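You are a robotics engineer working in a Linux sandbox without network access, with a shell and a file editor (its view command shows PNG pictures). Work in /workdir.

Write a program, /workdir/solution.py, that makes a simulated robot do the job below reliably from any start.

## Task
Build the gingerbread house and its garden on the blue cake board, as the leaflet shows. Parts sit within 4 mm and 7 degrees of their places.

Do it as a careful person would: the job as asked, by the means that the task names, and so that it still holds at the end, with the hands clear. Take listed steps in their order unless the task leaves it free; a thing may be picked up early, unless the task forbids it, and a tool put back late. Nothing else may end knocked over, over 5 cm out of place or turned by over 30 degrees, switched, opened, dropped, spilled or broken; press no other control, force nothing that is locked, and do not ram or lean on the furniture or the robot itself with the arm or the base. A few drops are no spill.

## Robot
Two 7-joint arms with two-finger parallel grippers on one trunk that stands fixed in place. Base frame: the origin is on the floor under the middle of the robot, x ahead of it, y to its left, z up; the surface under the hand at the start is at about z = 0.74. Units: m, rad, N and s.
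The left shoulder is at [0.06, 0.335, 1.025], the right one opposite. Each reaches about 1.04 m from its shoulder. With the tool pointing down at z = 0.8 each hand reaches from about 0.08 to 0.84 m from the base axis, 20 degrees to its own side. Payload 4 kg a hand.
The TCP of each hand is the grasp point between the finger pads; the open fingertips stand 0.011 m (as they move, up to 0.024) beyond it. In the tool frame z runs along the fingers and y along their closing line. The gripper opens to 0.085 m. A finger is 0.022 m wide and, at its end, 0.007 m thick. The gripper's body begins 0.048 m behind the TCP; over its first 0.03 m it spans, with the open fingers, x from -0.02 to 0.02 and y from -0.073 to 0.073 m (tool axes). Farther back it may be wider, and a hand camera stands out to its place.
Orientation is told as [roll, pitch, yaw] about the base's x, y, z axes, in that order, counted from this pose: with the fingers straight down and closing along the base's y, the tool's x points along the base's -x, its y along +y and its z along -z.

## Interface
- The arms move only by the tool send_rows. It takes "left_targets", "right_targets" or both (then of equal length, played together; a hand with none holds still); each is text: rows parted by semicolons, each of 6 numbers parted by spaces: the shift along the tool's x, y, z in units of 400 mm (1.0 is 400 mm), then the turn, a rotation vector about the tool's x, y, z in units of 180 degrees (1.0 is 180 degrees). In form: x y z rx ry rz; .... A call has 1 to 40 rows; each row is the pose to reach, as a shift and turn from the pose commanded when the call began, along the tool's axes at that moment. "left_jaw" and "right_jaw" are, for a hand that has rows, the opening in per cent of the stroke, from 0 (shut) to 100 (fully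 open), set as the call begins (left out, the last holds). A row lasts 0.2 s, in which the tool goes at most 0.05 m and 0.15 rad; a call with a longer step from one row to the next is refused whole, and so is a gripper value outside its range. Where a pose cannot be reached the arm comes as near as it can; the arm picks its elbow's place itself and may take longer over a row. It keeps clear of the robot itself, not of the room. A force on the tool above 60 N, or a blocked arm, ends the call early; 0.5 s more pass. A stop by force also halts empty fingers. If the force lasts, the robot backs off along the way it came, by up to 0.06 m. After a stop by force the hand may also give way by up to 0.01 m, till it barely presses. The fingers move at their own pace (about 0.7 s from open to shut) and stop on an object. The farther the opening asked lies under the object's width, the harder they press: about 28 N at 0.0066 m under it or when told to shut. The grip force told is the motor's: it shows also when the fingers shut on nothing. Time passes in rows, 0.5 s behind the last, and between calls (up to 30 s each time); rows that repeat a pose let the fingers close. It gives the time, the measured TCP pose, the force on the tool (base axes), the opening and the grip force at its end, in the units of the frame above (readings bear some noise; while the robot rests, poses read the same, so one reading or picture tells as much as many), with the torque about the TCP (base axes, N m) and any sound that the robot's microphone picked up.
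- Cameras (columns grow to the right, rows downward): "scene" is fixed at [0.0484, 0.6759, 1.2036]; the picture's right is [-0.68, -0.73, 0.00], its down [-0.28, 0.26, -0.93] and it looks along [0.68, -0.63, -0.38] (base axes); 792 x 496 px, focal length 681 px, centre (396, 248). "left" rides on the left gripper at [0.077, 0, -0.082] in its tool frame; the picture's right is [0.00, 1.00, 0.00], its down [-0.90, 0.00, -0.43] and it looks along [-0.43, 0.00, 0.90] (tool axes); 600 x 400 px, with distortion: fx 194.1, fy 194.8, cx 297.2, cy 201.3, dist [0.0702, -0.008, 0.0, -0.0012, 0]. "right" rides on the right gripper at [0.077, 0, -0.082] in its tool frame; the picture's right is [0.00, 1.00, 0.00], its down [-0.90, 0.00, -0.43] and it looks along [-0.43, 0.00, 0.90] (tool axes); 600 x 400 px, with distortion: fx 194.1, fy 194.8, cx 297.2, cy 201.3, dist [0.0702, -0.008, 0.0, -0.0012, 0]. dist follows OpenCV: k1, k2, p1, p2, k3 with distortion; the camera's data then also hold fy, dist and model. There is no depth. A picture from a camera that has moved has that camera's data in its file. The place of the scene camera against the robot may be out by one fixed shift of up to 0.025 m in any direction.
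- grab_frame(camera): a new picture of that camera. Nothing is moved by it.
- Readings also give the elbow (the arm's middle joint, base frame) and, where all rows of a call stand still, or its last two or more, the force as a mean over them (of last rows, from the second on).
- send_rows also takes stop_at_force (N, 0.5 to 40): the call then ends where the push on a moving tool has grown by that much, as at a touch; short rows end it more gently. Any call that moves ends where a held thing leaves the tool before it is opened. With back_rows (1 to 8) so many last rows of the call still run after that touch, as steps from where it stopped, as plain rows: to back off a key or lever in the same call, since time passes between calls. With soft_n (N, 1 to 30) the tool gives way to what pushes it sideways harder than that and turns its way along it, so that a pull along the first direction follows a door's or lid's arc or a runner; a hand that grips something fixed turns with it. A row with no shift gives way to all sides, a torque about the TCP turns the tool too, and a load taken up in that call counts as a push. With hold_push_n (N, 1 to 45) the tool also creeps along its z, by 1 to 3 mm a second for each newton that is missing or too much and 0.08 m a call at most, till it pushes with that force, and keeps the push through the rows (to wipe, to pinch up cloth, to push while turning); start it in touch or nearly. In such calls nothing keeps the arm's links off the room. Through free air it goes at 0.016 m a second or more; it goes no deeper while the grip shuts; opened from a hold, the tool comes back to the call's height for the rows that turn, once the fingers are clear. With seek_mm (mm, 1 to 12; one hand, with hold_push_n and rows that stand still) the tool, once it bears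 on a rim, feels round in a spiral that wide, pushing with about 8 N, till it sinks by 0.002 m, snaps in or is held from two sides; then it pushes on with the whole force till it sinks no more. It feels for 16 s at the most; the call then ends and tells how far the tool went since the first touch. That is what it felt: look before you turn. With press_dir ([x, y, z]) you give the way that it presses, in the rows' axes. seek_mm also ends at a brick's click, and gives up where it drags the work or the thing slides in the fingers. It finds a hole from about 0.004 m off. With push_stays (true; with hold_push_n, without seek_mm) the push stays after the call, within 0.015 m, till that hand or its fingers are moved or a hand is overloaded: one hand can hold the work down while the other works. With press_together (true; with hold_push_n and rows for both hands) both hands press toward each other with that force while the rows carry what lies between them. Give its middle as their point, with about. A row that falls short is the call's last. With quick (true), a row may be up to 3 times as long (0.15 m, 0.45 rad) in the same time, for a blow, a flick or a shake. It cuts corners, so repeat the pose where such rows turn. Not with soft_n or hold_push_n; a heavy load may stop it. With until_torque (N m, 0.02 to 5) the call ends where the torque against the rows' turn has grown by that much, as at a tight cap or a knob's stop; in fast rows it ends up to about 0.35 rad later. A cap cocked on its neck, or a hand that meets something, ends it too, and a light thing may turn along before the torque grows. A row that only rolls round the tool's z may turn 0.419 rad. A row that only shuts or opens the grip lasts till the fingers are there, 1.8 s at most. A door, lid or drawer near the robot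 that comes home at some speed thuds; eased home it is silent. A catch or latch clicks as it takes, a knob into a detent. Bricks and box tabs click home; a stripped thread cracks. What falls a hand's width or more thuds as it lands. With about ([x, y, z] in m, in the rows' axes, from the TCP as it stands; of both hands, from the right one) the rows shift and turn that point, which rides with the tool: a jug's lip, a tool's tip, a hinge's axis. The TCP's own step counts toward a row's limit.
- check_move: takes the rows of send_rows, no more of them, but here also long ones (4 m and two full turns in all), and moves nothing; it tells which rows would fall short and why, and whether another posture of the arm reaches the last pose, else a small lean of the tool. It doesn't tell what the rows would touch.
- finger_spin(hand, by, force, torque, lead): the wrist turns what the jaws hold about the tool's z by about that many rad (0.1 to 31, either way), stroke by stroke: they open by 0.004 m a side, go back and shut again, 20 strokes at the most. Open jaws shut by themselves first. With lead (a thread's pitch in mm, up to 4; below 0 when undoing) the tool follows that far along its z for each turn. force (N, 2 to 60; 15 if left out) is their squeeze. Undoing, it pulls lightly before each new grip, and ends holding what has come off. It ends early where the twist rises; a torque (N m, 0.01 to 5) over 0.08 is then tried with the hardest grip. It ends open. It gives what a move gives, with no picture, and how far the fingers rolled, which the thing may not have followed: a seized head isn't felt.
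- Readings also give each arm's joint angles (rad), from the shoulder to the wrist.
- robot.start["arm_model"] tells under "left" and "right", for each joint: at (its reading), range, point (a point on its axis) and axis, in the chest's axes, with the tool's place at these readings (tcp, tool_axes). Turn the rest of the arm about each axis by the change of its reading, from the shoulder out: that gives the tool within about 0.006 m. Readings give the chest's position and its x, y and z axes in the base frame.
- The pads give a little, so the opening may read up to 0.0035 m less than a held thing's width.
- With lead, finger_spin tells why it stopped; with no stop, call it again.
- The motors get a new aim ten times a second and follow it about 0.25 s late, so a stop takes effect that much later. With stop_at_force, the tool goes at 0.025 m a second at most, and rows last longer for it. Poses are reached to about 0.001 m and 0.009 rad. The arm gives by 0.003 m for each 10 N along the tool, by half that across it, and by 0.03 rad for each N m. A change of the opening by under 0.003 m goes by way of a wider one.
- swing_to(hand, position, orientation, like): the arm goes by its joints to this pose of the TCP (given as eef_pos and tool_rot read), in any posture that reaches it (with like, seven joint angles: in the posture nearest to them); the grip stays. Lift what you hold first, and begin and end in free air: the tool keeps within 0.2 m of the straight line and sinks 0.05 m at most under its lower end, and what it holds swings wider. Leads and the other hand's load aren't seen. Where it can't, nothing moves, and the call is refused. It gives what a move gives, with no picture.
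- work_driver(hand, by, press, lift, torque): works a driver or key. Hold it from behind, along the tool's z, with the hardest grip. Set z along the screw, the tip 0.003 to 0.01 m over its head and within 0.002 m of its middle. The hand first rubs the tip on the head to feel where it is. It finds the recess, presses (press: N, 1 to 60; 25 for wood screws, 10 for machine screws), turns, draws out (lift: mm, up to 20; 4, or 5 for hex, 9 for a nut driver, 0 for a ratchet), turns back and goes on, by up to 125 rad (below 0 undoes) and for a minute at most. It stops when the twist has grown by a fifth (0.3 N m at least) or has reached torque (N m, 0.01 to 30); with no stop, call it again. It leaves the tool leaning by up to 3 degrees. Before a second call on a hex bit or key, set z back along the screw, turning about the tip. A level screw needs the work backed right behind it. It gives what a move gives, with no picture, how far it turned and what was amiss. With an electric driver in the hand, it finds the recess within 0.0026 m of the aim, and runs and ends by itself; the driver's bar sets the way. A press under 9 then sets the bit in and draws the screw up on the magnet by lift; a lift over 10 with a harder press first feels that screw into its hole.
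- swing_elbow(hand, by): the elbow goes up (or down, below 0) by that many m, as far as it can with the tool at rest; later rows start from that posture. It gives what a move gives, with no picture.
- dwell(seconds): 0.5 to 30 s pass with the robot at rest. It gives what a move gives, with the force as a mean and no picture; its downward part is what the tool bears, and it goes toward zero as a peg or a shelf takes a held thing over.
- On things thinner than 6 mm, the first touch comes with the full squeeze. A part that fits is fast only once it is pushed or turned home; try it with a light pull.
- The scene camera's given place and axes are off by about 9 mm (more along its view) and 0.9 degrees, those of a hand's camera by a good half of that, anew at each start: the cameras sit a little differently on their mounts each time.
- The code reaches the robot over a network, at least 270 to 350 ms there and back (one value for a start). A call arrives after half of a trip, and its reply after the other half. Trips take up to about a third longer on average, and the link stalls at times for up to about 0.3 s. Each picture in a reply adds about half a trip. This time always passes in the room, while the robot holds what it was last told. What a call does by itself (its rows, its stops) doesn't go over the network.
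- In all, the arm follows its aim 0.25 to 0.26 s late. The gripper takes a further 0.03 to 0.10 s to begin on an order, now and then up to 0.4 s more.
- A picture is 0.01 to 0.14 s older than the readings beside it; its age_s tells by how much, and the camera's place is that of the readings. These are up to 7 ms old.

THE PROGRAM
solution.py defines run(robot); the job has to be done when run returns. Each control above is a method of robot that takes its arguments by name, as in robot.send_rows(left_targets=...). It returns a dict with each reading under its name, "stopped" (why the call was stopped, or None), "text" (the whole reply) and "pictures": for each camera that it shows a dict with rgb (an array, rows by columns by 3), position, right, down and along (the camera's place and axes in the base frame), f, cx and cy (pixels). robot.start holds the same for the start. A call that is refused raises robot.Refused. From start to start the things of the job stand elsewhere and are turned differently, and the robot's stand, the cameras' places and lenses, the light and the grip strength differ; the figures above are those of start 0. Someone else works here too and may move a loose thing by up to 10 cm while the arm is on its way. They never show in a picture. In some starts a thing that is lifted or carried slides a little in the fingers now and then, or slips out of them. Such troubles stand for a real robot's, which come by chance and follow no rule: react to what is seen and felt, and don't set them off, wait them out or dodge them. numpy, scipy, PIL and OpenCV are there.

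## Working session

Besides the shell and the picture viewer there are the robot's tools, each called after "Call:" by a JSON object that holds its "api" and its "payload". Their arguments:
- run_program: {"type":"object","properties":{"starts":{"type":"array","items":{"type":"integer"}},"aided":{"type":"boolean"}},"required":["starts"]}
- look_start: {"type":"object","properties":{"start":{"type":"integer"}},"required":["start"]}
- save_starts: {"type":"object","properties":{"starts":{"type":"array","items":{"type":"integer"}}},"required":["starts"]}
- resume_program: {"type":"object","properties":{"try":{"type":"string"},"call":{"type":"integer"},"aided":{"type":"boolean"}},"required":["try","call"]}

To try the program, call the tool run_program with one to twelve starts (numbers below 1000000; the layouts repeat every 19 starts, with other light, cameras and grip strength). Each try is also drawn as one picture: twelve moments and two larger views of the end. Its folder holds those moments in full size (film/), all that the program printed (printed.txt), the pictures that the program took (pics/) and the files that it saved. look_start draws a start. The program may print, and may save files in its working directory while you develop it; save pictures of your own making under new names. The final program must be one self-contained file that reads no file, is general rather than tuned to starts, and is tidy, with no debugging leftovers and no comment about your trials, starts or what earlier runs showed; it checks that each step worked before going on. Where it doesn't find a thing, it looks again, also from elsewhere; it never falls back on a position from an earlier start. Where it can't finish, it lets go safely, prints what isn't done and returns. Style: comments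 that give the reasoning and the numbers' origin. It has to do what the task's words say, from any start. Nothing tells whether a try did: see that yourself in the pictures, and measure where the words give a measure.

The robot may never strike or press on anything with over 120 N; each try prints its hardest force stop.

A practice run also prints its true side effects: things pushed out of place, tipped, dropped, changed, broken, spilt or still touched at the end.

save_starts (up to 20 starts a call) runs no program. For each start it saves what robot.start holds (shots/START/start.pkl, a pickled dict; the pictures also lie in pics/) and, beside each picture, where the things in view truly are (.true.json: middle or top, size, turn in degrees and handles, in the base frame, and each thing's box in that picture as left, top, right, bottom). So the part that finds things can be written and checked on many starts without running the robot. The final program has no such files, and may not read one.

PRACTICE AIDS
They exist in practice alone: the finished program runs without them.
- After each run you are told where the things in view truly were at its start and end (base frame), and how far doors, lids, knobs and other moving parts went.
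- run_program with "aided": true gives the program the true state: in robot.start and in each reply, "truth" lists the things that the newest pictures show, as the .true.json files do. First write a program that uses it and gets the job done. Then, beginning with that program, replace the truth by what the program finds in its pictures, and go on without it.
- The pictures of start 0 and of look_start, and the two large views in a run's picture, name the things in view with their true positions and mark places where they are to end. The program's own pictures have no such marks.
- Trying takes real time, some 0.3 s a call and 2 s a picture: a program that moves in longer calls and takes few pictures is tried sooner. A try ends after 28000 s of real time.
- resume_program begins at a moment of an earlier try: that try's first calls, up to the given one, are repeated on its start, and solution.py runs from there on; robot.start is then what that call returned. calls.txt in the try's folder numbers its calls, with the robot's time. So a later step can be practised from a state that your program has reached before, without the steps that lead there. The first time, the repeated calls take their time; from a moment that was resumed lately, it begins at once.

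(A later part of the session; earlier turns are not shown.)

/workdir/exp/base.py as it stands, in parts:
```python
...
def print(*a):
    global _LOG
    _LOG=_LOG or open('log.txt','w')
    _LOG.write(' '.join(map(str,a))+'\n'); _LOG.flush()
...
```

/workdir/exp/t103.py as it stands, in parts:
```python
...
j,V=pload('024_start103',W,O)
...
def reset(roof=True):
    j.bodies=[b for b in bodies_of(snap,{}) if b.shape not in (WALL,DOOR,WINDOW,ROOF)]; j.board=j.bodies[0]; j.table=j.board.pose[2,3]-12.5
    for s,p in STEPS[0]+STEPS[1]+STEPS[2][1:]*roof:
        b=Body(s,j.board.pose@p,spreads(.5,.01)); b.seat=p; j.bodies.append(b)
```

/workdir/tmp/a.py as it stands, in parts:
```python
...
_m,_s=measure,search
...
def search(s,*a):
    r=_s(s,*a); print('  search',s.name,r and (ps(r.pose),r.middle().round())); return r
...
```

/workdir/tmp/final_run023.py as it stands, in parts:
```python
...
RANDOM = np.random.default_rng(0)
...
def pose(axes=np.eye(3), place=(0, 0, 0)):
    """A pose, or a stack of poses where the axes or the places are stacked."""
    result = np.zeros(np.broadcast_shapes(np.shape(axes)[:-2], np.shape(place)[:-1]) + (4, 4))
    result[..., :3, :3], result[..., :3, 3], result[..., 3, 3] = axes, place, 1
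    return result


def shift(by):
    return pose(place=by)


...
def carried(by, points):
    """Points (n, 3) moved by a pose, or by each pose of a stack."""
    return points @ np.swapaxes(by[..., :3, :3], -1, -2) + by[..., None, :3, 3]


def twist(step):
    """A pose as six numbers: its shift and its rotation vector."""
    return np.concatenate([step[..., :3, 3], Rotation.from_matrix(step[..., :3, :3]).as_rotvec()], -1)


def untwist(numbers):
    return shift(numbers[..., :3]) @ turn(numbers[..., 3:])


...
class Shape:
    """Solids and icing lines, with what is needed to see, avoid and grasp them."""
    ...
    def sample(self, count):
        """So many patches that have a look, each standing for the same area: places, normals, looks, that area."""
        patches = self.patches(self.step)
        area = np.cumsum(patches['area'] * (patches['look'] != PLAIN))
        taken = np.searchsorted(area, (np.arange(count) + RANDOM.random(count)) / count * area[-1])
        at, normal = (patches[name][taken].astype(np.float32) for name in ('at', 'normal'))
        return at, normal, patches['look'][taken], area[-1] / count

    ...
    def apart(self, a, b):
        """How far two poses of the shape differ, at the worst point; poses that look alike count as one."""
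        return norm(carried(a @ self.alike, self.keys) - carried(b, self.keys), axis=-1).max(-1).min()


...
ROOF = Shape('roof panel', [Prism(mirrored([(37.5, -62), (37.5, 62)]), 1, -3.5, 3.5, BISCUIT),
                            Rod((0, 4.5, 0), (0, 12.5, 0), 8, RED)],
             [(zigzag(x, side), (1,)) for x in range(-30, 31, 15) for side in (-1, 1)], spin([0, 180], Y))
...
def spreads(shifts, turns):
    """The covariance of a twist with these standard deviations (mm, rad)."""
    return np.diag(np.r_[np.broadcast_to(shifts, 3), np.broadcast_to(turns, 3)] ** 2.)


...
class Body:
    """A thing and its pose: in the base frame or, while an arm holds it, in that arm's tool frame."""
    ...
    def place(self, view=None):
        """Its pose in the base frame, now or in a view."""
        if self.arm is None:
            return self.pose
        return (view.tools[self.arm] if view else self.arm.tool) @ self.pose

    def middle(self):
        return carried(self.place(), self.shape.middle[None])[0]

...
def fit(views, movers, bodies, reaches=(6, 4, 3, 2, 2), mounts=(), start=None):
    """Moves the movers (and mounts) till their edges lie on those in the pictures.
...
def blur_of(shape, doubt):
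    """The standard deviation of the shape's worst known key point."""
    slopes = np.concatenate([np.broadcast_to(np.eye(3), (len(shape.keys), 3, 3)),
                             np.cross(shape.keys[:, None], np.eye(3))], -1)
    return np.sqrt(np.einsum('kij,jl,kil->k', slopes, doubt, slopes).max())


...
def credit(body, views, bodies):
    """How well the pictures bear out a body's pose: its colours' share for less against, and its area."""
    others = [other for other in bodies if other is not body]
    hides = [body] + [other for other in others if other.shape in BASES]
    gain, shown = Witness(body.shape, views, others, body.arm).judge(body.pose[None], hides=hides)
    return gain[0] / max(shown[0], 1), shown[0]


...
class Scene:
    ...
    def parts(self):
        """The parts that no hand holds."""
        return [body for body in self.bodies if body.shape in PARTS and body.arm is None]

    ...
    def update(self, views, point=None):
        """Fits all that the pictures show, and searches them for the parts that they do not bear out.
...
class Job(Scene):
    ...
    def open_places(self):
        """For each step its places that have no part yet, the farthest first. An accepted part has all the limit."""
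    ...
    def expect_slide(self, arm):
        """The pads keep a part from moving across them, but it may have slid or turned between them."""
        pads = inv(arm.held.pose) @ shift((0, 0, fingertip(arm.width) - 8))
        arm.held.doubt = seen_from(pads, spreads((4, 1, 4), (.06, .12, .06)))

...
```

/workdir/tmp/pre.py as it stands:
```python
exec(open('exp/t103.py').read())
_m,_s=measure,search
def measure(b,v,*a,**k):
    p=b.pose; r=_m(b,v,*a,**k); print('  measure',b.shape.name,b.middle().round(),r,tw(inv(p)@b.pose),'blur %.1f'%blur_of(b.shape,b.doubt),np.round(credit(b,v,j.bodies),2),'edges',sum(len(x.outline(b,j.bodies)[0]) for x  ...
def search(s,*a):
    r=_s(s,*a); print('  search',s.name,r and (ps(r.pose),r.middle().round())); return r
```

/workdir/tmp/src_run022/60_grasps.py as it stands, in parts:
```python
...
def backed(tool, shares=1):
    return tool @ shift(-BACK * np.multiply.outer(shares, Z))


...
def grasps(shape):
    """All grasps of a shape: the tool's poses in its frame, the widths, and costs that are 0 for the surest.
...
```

View /workdir/tmp/o.png

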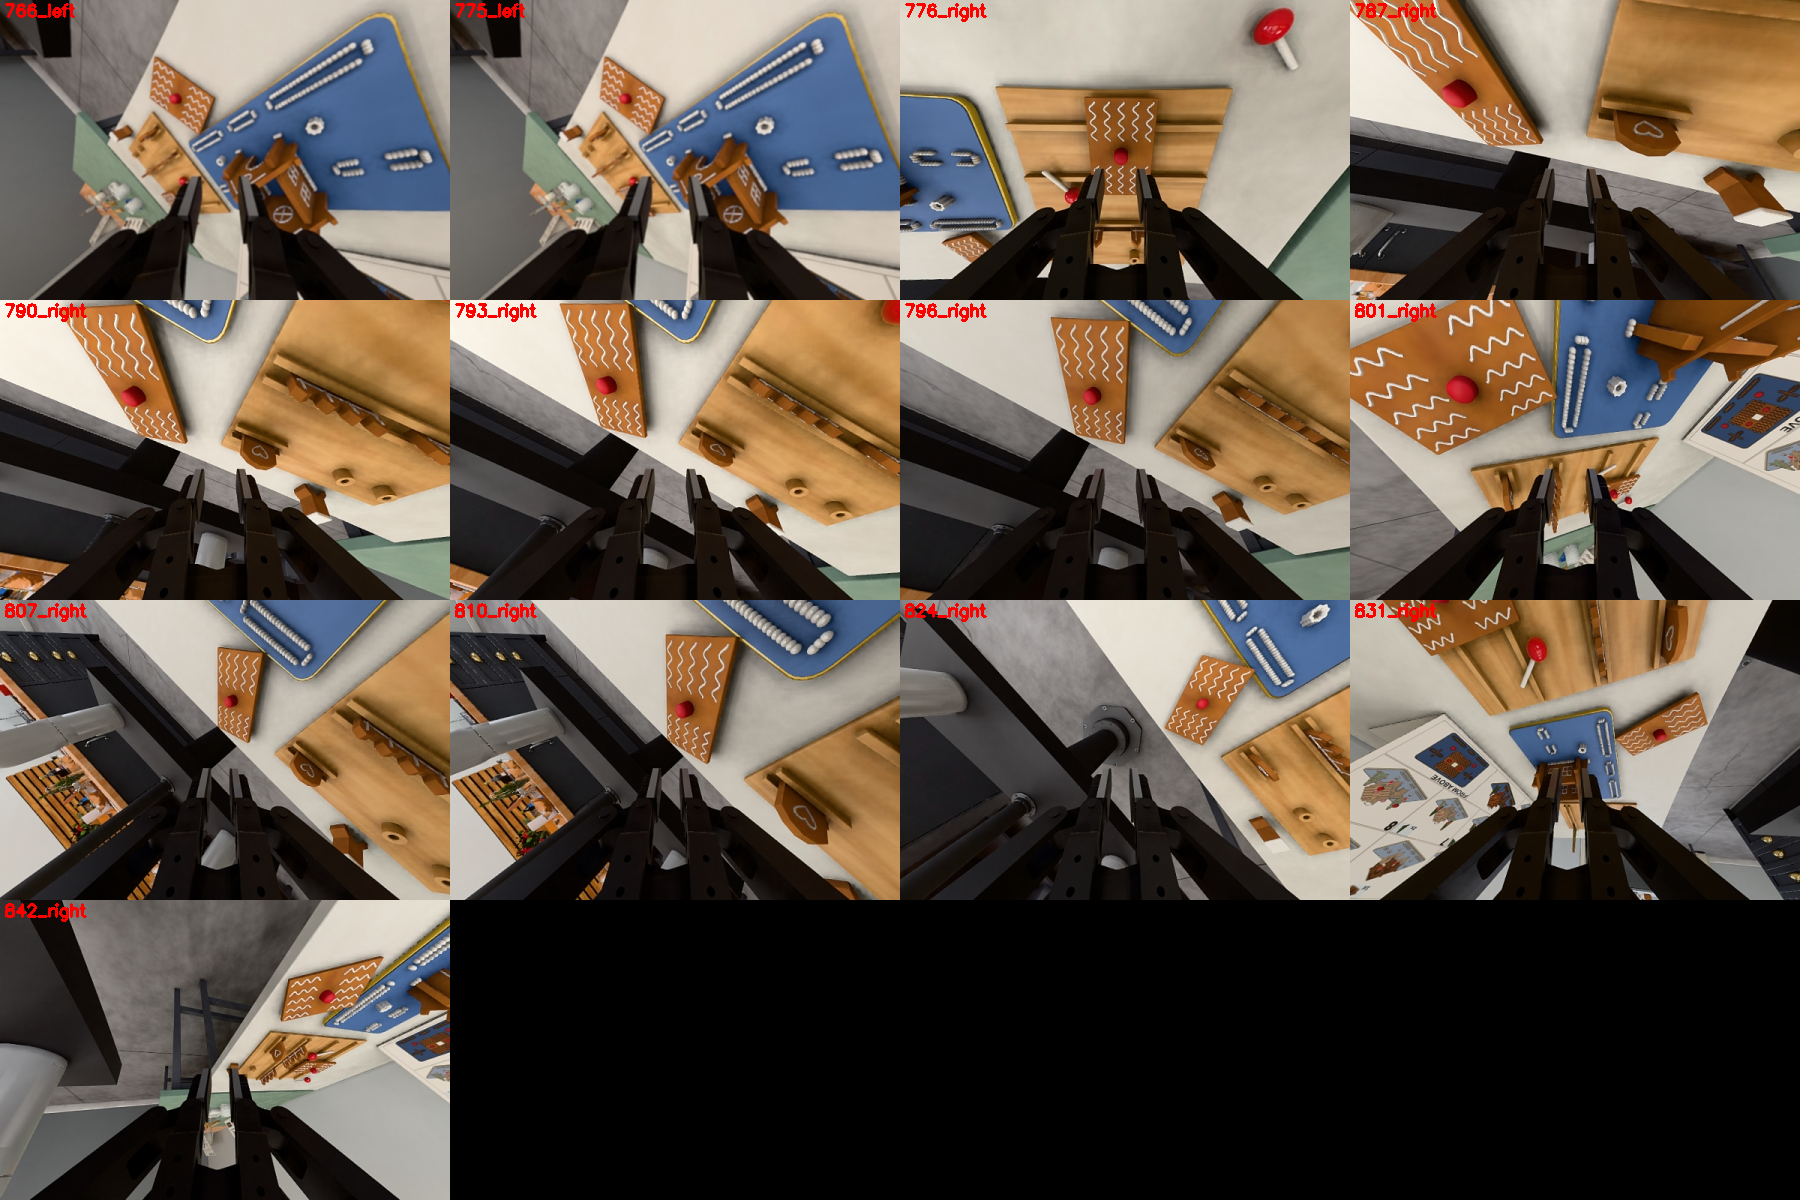

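```bash
cd /workdir; export OMP_NUM_THREADS=1 OPENBLAS_NUM_THREADS=1; cat >> tmp/pre.py <<'E'
reset(); r0=_s(ROOF,[V[n] for n in (554,557,562)],j.bodies,(400,-160,744),(600,40,800),j.table)
R=j.arms[1]; T=V[404].tools[R]; h0=_s(ROOF,[V[n] for n in (404,473,480,490,448)],j.bodies,T[:3,3]-100,T[:3,3]+100,j.table); print('held',h0 and h0.middle())
def jit():
    reset()
    for b in j.parts():
        if b.seat is not None: b.pose=b.pose@untwist(RANDOM.normal(size=6)*np.repeat((.5,.006),3))
    Shape.sample.cache_clear()
def first():
    jit(); h=Body(ROOF,inv(T)@h0.pose,spreads(1,.03)); h.arm=R; R.tool=T; j.bodies.append(h)
    print(j.update([V[n] for n in (473,480,490)],h0.middle()),[s.name for s,_ in sum(j.open_places(),[])][:3]); j.bodies.remove(h)
E
cp tmp/pre.py tmp/a.py; echo 'for trial in range(5): first()' >> tmp/a.py; time python tmp/a.py; ls runs | tr '\n' ' '
```

```text
held [ 497.42 -433.91  838.65]
  measure wall [698.  -8. 781.] True [ 0.   2.1  0.5  2.2 -1.4  0.4] blur 1.9 [  1.07 146.61] edges 88
True ['roof panel', 'chimney', 'forked tree half']
  measure wall [698.  -8. 781.] True [ 0.2 -0.6 -0.1 -0.2 -0.1  0.1] blur 2.0 [  0.99 199.86] edges 126
True ['roof panel', 'chimney', 'forked tree half']
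  measure wall [698.  -8. 781.] True [-0.3 -0.4 -0.3 -0.   0.1 -0.5] blur 2.0 [  1.03 191.47] edges 126
True ['roof panel', 'chimney', 'forked tree half']
  measure wall [698.  -8. 781.] True [-0.  -0.4  0.  -0.2  0.3 -0.3] blur 2.0 [  0.96 166.3 ] edges 122
True ['roof panel', 'chimney', 'forked tree half']
True ['roof panel', 'chimney', 'forked tree half']
002_start1 003_start4 004_start4 005_start1 005_start13 005_start17 006_start13 006_start4 007_start1 007_start13 007_start16 007_start17 007_start2 007_start3 007_start6 007_start7 008_start0 008_start10 008_start17 008_start2 009_start0 009_start10 010_start0 010_start1 010_start4 011_start0 011_start1 011_start3 011_start4 011_start5 012_start0 013_start1 013_start3 013_start5 013_start6 014_start20 014_start21 014_start23 014_start25 014_start26 014_start32 014_start36 015_start10 015_start11 015_start14 015_start40 015_start55 015_start8 016_start12 016_start15 016_start18 016_start19 016_start22 016_start24 016_start35 016_start9 017_start24 018_start33 018_start39 018_start42 018_start44 018_start45 018_start51 018_start59 018_start74 019_start74 020_start74 021_start76 021_start78 021_start81 021_start84 021_start86 021_start87 021_start91 021_start93 022_start101 022_start102 022_start104 022_start107 022_start108 022_start96 022_start98 022_start99 023_start100 023_start109 023_start110 023_start111 023_start112 023_start113 023_start95 023_start97 024_start1005 024_start103 024_start105 024_start106 024_start2016 024_start30004 024_start500001 024_start777777 
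real	0m10.700s
user	0m10.514s
sys	0m0.273s
```

```bash
cd /workdir; cat > tmp/b.py <<'E'
import glob,re
for f in sorted(glob.glob('runs/*/log.txt')):
    inre=False; seated=[]
    for l in open(f):
        m=re.search(r'put SITS (\D+) \d',l)
        if m: seated.append(m[1])
        if 'PRINT' in l: last=l.split('PRINT')[1].strip()[9:60]
        if 'RECOUNT' in l: inre=True
        if 'recount done' in l or 'PRINT' in l: inre=False
        m=re.search(r'measure (\D+) False.*(fit.*)\(',l)
        if inre and m and m[1] in seated: print(f[5:-8],l.split()[0],m[1],m[2],'|',last)
E
python tmp/b.py | head -60
```

```text
011_start1 [1272 lollipop fit 145 0.08 credit -0.63 791  | the lollipop is no longer where it was.
014_start21 [793 forked tree half fit 292 0.05 credit -0.13 1513  | the pointed tree half has slipped in the left hand.
014_start32 [1257 pointed tree half fit 140 0.41 credit -0.04 188  | the lollipop is not seen where it should be.
014_start32 [1257 pointed tree half fit 75 0.24 credit 0.23 256  | the lollipop is not seen where it should be.
014_start32 [1286 forked tree half fit 369 0.33 credit 0.38 1028  | the lollipop is not seen where it should be.
014_start32 [1286 forked tree half fit 281 0.31 credit 0.37 710  | the lollipop is not seen where it should be.
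014_start32 [1492 pointed tree half fit 151 0.18 credit 0.00 235  | the lollipop is not seen where it should be.
015_start11 [644 forked tree half fit 433 0.12 credit -0.62 2673  | the fingers shut to 0.0 mm on the forked tree half,
016_start18 [1086 forked tree half fit 114 0.36 credit 0.51 222  | the lollipop does not sit.
016_start18 [1086 forked tree half fit 117 0.36 credit 0.56 231  | the lollipop does not sit.
018_start39 [808 pointed tree half fit 120 0.39 credit 0.25 157  | the lollipop does not sit.
018_start59 [816 forked tree half fit 125 0.39 credit 0.22 182  | the pointed tree half has slipped in the left hand.
018_start59 [816 forked tree half fit 164 0.40 credit 0.56 184  | the pointed tree half has slipped in the left hand.
018_start59 [850 forked tree half fit 282 0.58 credit -1.00 1  | the forked tree half is not where the hand was to t
018_start59 [850 forked tree half fit 136 0.26 credit 0.35 126  | the forked tree half is not where the hand was to t
018_start59 [850 forked tree half fit 54 0.28 credit 0.46 91  | the forked tree half is not where the hand was to t
018_start59 [908 forked tree half fit 340 0.62 credit -0.08 9  | the forked tree half is not where the hand was to t
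018_start59 [955 forked tree half fit 118 0.34 credit 0.18 192  | the pointed tree half has slipped in the left hand.
018_start59 [1039 forked tree half fit 344 0.00 credit -0.91 2400  | the forked tree half is no longer where it was.
018_start59 [1039 forked tree half fit 0 0.00 credit 0.00 0  | the forked tree half is no longer where it was.
021_start81 [737 forked tree half fit 330 0.28 credit 0.18 2125  | the forked tree half is not seen where it should be
021_start84 [898 forked tree half fit 215 0.06 credit -0.15 1505  | the pointed tree half did not go home.
021_start86 [769 pointed tree half fit 248 0.36 credit 0.26 371  | the lollipop did not go home.
```

```bash
cd /workdir; export OMP_NUM_THREADS=1 OPENBLAS_NUM_THREADS=1; cp tmp/pre.py tmp/a.py; cat >> tmp/a.py <<'E'
L=j.arms[0]; reset()
for ns in ([404],[404,420],[442,448],[473,480,490]):
    h=Body(ROOF,inv(T)@h0.pose,spreads(3,.08)); h.arm=R; R.tool=T
    ok=_m(h,[V[n] for n in ns],j.bodies+[h]); rel=inv(V[448].tools[L])@h.place()
    print(ns,ok,'blur %.1f'%blur_of(ROOF,h.doubt),'knob in left tool',carried(rel,np.array([[0,12.5,0]]))[0].round(1),'normal',rel[:3,1])
print(inv(backed(np.eye(4)))[:3,3])
E
python tmp/a.py; grep -vE '^[0-9]+ [0-9.]+ s [a-z_]+$' runs/024_start105/calls.txt | head; cat exp/dall.sh; cat exp/res.py; sed -n '/^def run/,$p' exp/hooks.py; cat build.py; sed -n '60,100p' src/60_grasps.py
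```

```text
held [ 497.42 -433.91  838.65]
[404] True blur 0.6 knob in left tool [27.7  0.8 79.5] normal [ 0.87 -0.01  0.5 ]
[404, 420] True blur 0.5 knob in left tool [27.6  0.7 79.6] normal [ 0.87 -0.01  0.5 ]
[442, 448] True blur 1.2 knob in left tool [26.4  0.6 80.1] normal [ 0.87 -0.    0.49]
[473, 480, 490] True blur 0.7 knob in left tool [27.   0.4 80.1] normal [ 0.86 -0.    0.5 ]
[ 0.  0. 45.]
#!/bin/bash
export OMP_NUM_THREADS=1 OPENBLAS_NUM_THREADS=1
cd /workdir; echo "$@" | tr ' ' '\n' | xargs -P2 -I{} sh -c 'V=1 timeout 400 python exp/dry.py {} > tmp/d{}.txt 2>&1'
for n in "$@"; do grep -H -E 'TROUBLE|== done|Error|HANDOVER|cost (inf|[4-9]\.)|choose (inf|[0-9][0-9]|[7-9]\.)' tmp/d$n.txt | cut -c5-170 | head -12; done
_run=run; MINUTES=25
_adv=Job.advance
def _a(s):
    if len(sum(s.open_places(),[]))<=11: raise Enough()
    return _adv(s)
Job.advance=_a
def run(robot): _run(robot,'/workdir/runs/018_start74/state0470.pkl')
def run(robot,state=None):
    j=begin(robot,Job,state)
    try:
        j.build(); j.finish()
    except BaseException: log(traceback.format_exc())
    finish()
import glob,sys
s=''.join(open(f).read() for f in sorted(glob.glob('/workdir/src/*.py')))
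for f in sys.argv[1:]: s+='\n\n'+open(f).read()
compile(s,'solution.py','exec'); open('/workdir/solution.py','w').write(s); print(len(s.splitlines()),'lines')

@lru_cache(None)
def grasps(shape):
    """All grasps of a shape: the tool's poses in its frame, the widths, and costs that are 0 for the surest.

    Each bit of the surface is tried under a pad, from all round and at several depths.
    """
    patches = shape.patches(6.5, icing=False)
    at, normal = patches['at'], patches['normal']
    faces, others = normal[:, 1] > .999, abs(normal[:, 1]) < .999
    lines = [(at[faces], normal[faces], [12 * Z]), (at[others], normal[others], [2.7 * Z, 7 * Z, 13 * Z])]
    if shape in (DOOR, WINDOW):     # a gable that lies flat has no parallel edges near enough; foot and slope serve
        foot = others & (at[:, 2] < 1)
        lines += [(at[foot], carried(spin(angle, Y), normal[foot]), [2.7 * Z]) for angle in (-22.5, 22.5)]
    if shape in (FORKED, POINTED):
        lines.append((np.outer((25, 46, 67), Z), X[None], [2.7 * Z, 7 * Z, 13 * Z]))
    if shape is ROOF:               # the knob is short, so a leaning hand takes it with a corner of its pads
        lines.append((shape.solids[1].b, spin(np.arange(0, 180, 15), Y)[:, :3, 0],
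                      [(x, 0, z) for x in (-5, 0, 5) for z in (3, 4.5, 6)]))
    tips = []
    for k, (places, normals, offsets) in enumerate(lines):
        # The tool's y lies along the normal; its turns about that begin square to a plate. Far places
        # leave little choice of lean, so on the faces the turns from above are twice as fine.
        closing = frame(normals, np.where(abs(normals[:, 1:2]) > .99, Z, Y), places) @ spin(90, X)
        turned = (closing[:, None] @ spin(np.arange(0, 360, 15 if k else 7.5), Y)).reshape(-1, 4, 4)
        turned = turned if k else turned[(np.arange(len(turned)) % 2 == 0) | (turned[:, 2, 2] < -.7)]
        tips += [turned @ shift(offset) for offset in offsets]
    tools, widths, costs = pinches(shape, np.concatenate(tips))
    if shape is LOLLIPOP:           # a pad that lies partly under the ball nudges it as the hand opens
        costs += 2 * abs(tools[:, 2, 1])
    # The two sides of a grasp find it twice.
    closing = tools[:, :3, 1] * np.sign(tools[:, :3, 1] @ (1, .7, .3))[:, None]
    kept = np.unique(np.c_[tools[:, :3, 3], 20 * tools[:, :3, 2], 20 * closing].round(), axis=0, return_index=True)[1]
    return (np.concatenate([tools[kept], tools[kept] @ spin(180)]), np.tile(widths[kept], 2),
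            np.tile(costs[kept] - costs.min(), 2))


def rough_grasps(shape, at, arms, count=20000):
    """Grasps of a part that lies askew or hemmed in, tried at random from above with the fingers about level."""
    skin = carried(at, shape.skin)
    leans = spin(RANDOM.normal(0, 8, count), X) @ spin(RANDOM.normal(0, 22, count), Y)
```

```bash
cd /workdir; export OMP_NUM_THREADS=1 OPENBLAS_NUM_THREADS=1; cp tmp/pre.py tmp/a.py; cat >> tmp/a.py <<'E'
L=j.arms[0]; reset(); R.tool=T; R.width=75
start=[s[1] for s in snap if s[0]=='roof panel'][0]; nom=inv(V[379].tools[R]@shift(45*Z))@start
true=inv(T)@h0.pose; true=min(true@ROOF.alike,key=lambda a:norm(a-nom)); print('turned in hand',tw(true@inv(nom)),ROOF.apart(true,nom))
_f=fit
def fit(v,m,*a,**k):
    r=_f(v,m,*a,**k); out.append('%.0f:%.2f/%.2f'%(ROOF.apart(m[0].pose,true),r[0][1],credit(m[0],v,j.bodies)[0])); return r
for trial in range(3):
  h=Body(ROOF,nom); h.arm=R; R.held=h; reset(); j.bodies.append(h); j.expect_slide(R)
  for ns in ([404,420],[448],[528,534]):
    if ns[0]==528: j.expect_slide(R)
    out=[]; ok=_m(h,[V[n] for n in ns],j.bodies); print(ns,ok,'off %.1f blur %.1f'%(ROOF.apart(h.pose,true),blur_of(ROOF,h.doubt)),*out)
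E
python tmp/a.py; cat > tmp/b.py <<'E'
import glob,re,numpy as np,collections
D=collections.defaultdict(list)
for f in sorted(glob.glob('runs/01[68]*/log.txt')+glob.glob('runs/02*/log.txt')):
    for l in open(f):
        m=re.search(r'measure (\D+) True.*fit (\d+) (\S+) credit (\S+) (\d+)',l)
        if m and int(m[2])>150: D[m[1]].append((float(m[3]),float(m[4]),f[5:-8],l.split()[0],m[5]))
for k,v in D.items(): print(k,len(v),np.percentile([x[0] for x in v],[0,1,5,25,50]).round(2),np.percentile([x[1] for x in v],[0,1,5,25,50]).round(2))
print(sorted(D['roof panel'])[:12]); print(sorted(D['roof panel'],key=lambda x:x[1])[:8])
E
python tmp/b.py
```

```text
held [ 497.42 -433.91  838.65]
turned in hand [-0.5 -0.9  0.8 -0.5 -0.2 -0.3] 2.0520163728989154
[404, 420] True off 0.7 blur 0.5 1:0.79/0.75 1:0.79/0.75
[448] True off 0.3 blur 0.5 0:0.92/0.80 0:0.91/0.80
[528, 534] True off 1.0 blur 0.5 1:0.79/0.85 1:0.78/0.85
[404, 420] True off 0.7 blur 0.5 1:0.78/0.75 1:0.79/0.75
[448] True off 0.3 blur 0.5 0:0.92/0.80 0:0.90/0.80
[528, 534] True off 0.9 blur 0.5 1:0.79/0.85 1:0.78/0.85
[404, 420] True off 0.7 blur 0.5 1:0.78/0.75 1:0.79/0.74
[448] True off 0.3 blur 0.5 0:0.92/0.80 0:0.90/0.80
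[528, 534] True off 0.9 blur 0.5 1:0.79/0.85 1:0.79/0.85
wall 305 [0.54 0.59 0.74 0.82 0.87] [0.64 0.71 0.77 0.85 0.89]
door gable 187 [0.52 0.59 0.65 0.74 0.8 ] [0.28 0.45 0.66 0.78 0.85]
window gable 204 [0.11 0.19 0.67 0.75 0.8 ] [0.44 0.54 0.68 0.8  0.84]
forked tree half 353 [0.24 0.43 0.51 0.64 0.73] [0.11 0.27 0.48 0.67 0.83]
pointed tree half 450 [0.21 0.46 0.52 0.61 0.67] [0.17 0.39 0.52 0.66 0.74]
fence 327 [0.52 0.62 0.68 0.76 0.81] [0.56 0.62 0.7  0.78 0.82]
ball 378 [0.03 0.62 0.7  0.83 0.93] [0.61 0.64 0.71 0.82 0.92]
lollipop 709 [0.06 0.34 0.59 0.75 0.86] [0.39 0.74 0.88 0.98 1.03]
roof panel 461 [0.04 0.49 0.71 0.84 0.89] [0.19 0.55 0.7  0.8  0.83]
chimney 34 [0.49 0.51 0.55 0.67 0.71] [0.69 0.7  0.71 0.76 0.86]
gate 10 [0.72 0.72 0.73 0.76 0.84] [0.75 0.75 0.76 0.81 0.84]
cake board 8 [0.64 0.65 0.68 0.78 0.84] [0.83 0.84 0.86 0.94 0.96]
[(0.04, 0.59, '018_start42', '[800', '1598'), (0.13, 0.56, '021_start84', '[612', '1942'), (0.47, 0.19, '018_start59', '[908', '724'), (0.48, 0.5, '016_start19', '[333', '9091'), (0.48, 0.74, '021_start84', '[1085', '2640'), (0.49, 0.27, '018_start59', '[1100', '666'), (0.53, 0.63, '022_start107', '[795', '2550'), (0.54, 0.75, '021_start93', '[248', '540'), (0.54, 0.79, '021_start78', '[186', '635'), (0.55, 0.8, '018_start74', '[239', '2911'), (0.57, 0.56, '021_start78', '[1431', '1373'), (0.61, 0.24, '016_start15', '[848', '496')]
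[(0.47, 0.19, '018_start59', '[908', '724'), (0.61, 0.24, '016_start15', '[848', '496'), (0.49, 0.27, '018_start59', '[1100', '666'), (0.48, 0.5, '016_start19', '[333', '9091'), (0.84, 0.54, '018_start39', '[808', '2834'), (0.57, 0.56, '021_start78', '[1431', '1373'), (0.13, 0.56, '021_start84', '[612', '1942'), (0.67, 0.59, '018_start39', '[408', '1624')]
```

```bash
cd /workdir; export OMP_NUM_THREADS=1 OPENBLAS_NUM_THREADS=1; grep -n 'def backed' -A8 src/60_grasps.py; sed -n '1,58p' src/60_grasps.py; cp tmp/pre.py tmp/a.py; cat >> tmp/a.py <<'E'
L=j.arms[0]; G,Wd,C=grasps(ROOF); print('442 to 448',tw(inv(V[442].tools[L])@V[448].tools[L]),ps(V[448].tools[L]))
for P in h0.pose@ROOF.alike:
    e=twist(inv(backed(P@G))@V[448].tools[L]); d=norm(e[:,:3],axis=1)+60*norm(e[:,3:],axis=1)
    for k in np.argsort(d)[:3]: print(k,d[k].round(1),'w',Wd[k].round(1),'cost',C[k].round(1),ps(G[k]))
print(len(G),np.unique(Wd.round(),return_counts=True))
E
python tmp/a.py
```

```text
7:def backed(tool, shares=1):
8-    return tool @ shift(-BACK * np.multiply.outer(shares, Z))
9-
10-
11-def opening(width):
12-    """How far the fingers open to take or leave a thing: 4.5 mm or more on each side, where they can."""
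13-    return min(4 * np.ceil((width + 9) / 4), 85)
14-
15-

# -------------------------------------------------------------------------------------- grasps

BACK = 45       # a hand comes to a grasp, and leaves it, from this far behind


def backed(tool, shares=1):
    return tool @ shift(-BACK * np.multiply.outer(shares, Z))


def opening(width):
    """How far the fingers open to take or leave a thing: 4.5 mm or more on each side, where they can."""
    return min(4 * np.ceil((width + 9) / 4), 85)


def pinch(shape, tips, rough=False):
    """What shutting does with the fingertips' middle at these poses: the tool's poses, the widths and the costs.

    A rough grasp may have the part by corners and edges that friction alone keeps from turning.
    """
    patches = shape.patches(2.5, icing=False)
    step = 2.5 if rough else np.inf
    corners = shape.solids[0].corners(step) if rough or shape in (FORKED, POINTED) else np.zeros((0, 3))
    normals = np.vstack([patches['normal'], 0 * corners])
    points = np.vstack([patches['at'], corners]).astype(np.float32)
    x, y, z = np.moveaxis(carried(inv(tips).astype(np.float32), points), -1, 0)
    under = (abs(x) < 9.5) & (z > -36) & (z < -.5)      # the pads, 22 by 37.5 mm, less a margin
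    around = (abs(x) < 12.5) & (z < 1.2)
    ends, wider, middles, radii, square = [], [], [], [], []
    for side in (1, -1):
        end = np.where(under, side * y, -99).max(1)
        touch = under & (side * y > end[:, None] - .6)
        on_corner = touch[:, len(patches['at']):].sum(1) > 1        # the tip of a tree's tier lies flat on a pad
        touch = touch / np.maximum(touch.sum(1, keepdims=True), 1)
        middle = np.c_[dot(touch, x), dot(touch, z)]
        ends.append(end)
        wider.append(np.where(around, side * y, -99).max(1) - end)
        middles.append(middle)
        radii.append(np.sqrt(np.maximum(dot(touch, x * x + z * z) - dot(middle, middle), 0)))
        square.append(np.maximum(side * dot(unit(touch @ normals), tips[:, :3, 1]), .96 * on_corner))
    width, middle = np.sum(ends, 0), np.mean(middles, 0)
    askew = np.maximum(norm(middles[0] - middles[1], axis=1) - np.sum(radii, 0) - 1.5, 0) / np.maximum(width, 1)
    # The two contacts must face each other, within 26 degrees of square, and nothing may reach the links or the body.
    facing = (askew < .4) & (np.max(wider, 0) < 1.3) if rough else (askew == 0) & (np.min(square, 0) > .9)
    too_deep = ((abs(x) < 24) & (z < -35) | (z < -70)).any(1)
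    holds = facing & (width > 5) & (width < 80.5) & (np.sum(wider, 0) < 3) & ~too_deep
    centre = carried(inv(tips), np.average(patches['at'], 0, patches['area'])[None])[:, 0, ::2]
    cost = (5 / (np.min(radii, 0) + 2) + (10 * askew if rough else 20 * (1 - np.min(square, 0))) + np.sum(wider, 0) / 2
            + norm(middle - centre, axis=1) / 40 + width / 70
            + abs(middle[:, 0]) / 6 + 1.5 * ramp(middle[:, 1], -7, -2) + ramp(middle[:, 1], -16, -30))
    width = np.clip(width, 0, 85)
    tools = tips @ shift(np.c_[0 * width, (ends[0] - ends[1]) / 2, -fingertip(width)])
    return tools[holds], width[holds], cost[holds]


def pinches(shape, tips, rough=False):
    """The same for many poses, a few hundred at a time to spare memory."""
    return map(np.concatenate, zip(*[pinch(shape, part, rough) for part in np.array_split(tips, len(tips) // 200 + 1)]))
held [ 497.42 -433.91  838.65]
442 to 448 [-0.3 -2.3 66.2 -0.   0.  -0. ] [ 495.5 -353.3  847.1] y[-1.   -0.03 -0.02] z[ 0.04 -0.92 -0.39]
725 134.3 w 75.0 cost 1.8 [  0.   -8.6 -17.5] y[1. 0. 0.] z[ 0.    0.71 -0.71]
727 134.7 w 75.0 cost 1.6 [  0.   -8.6 -11. ] y[1. 0. 0.] z[ 0.    0.71 -0.71]
853 135.1 w 75.0 cost 1.2 [  0.   -5.5 -14.1] y[1. 0. 0.] z[ 0.    0.71 -0.71]
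2951 134.3 w 75.0 cost 1.8 [ 0.  -8.6 17.5] y[-1.  0. -0.] z[-0.    0.71  0.71]
2949 134.7 w 75.0 cost 1.6 [ 0.  -8.6 11. ] y[-1.  0. -0.] z[-0.    0.71  0.71]
3073 135.1 w 75.0 cost 1.2 [ 0.  -5.5 14.1] y[-1.  0. -0.] z[-0.    0.71  0.71]
4430 (array([ 7., 16., 48., 49., 75., 76., 78.], dtype=float32), array([2018,  718,   26,    8, 1632,   20,    8]))
```

```bash
cd /workdir; ls; ls src; cmp solution.py tmp/final_run023.py && echo same; wc -l src/*; ls runs 2>/dev/null | tail -12
```

```text
build.py
exp
pics
runs
shots
solution.py
src
start0
tmp
00_head.py
10_geometry.py
20_shapes.py
30_vision.py
40_search.py
50_arm.py
60_grasps.py
70_scene.py
80_job.py
same
    30 src/00_head.py
    96 src/10_geometry.py
   335 src/20_shapes.py
   288 src/30_vision.py
   276 src/40_search.py
   313 src/50_arm.py
   216 src/60_grasps.py
   305 src/70_scene.py
   497 src/80_job.py
  2356 total
023_start112
023_start113
023_start95
023_start97
024_start1005
024_start103
024_start105
024_start106
024_start2016
024_start30004
024_start500001
024_start777777
```

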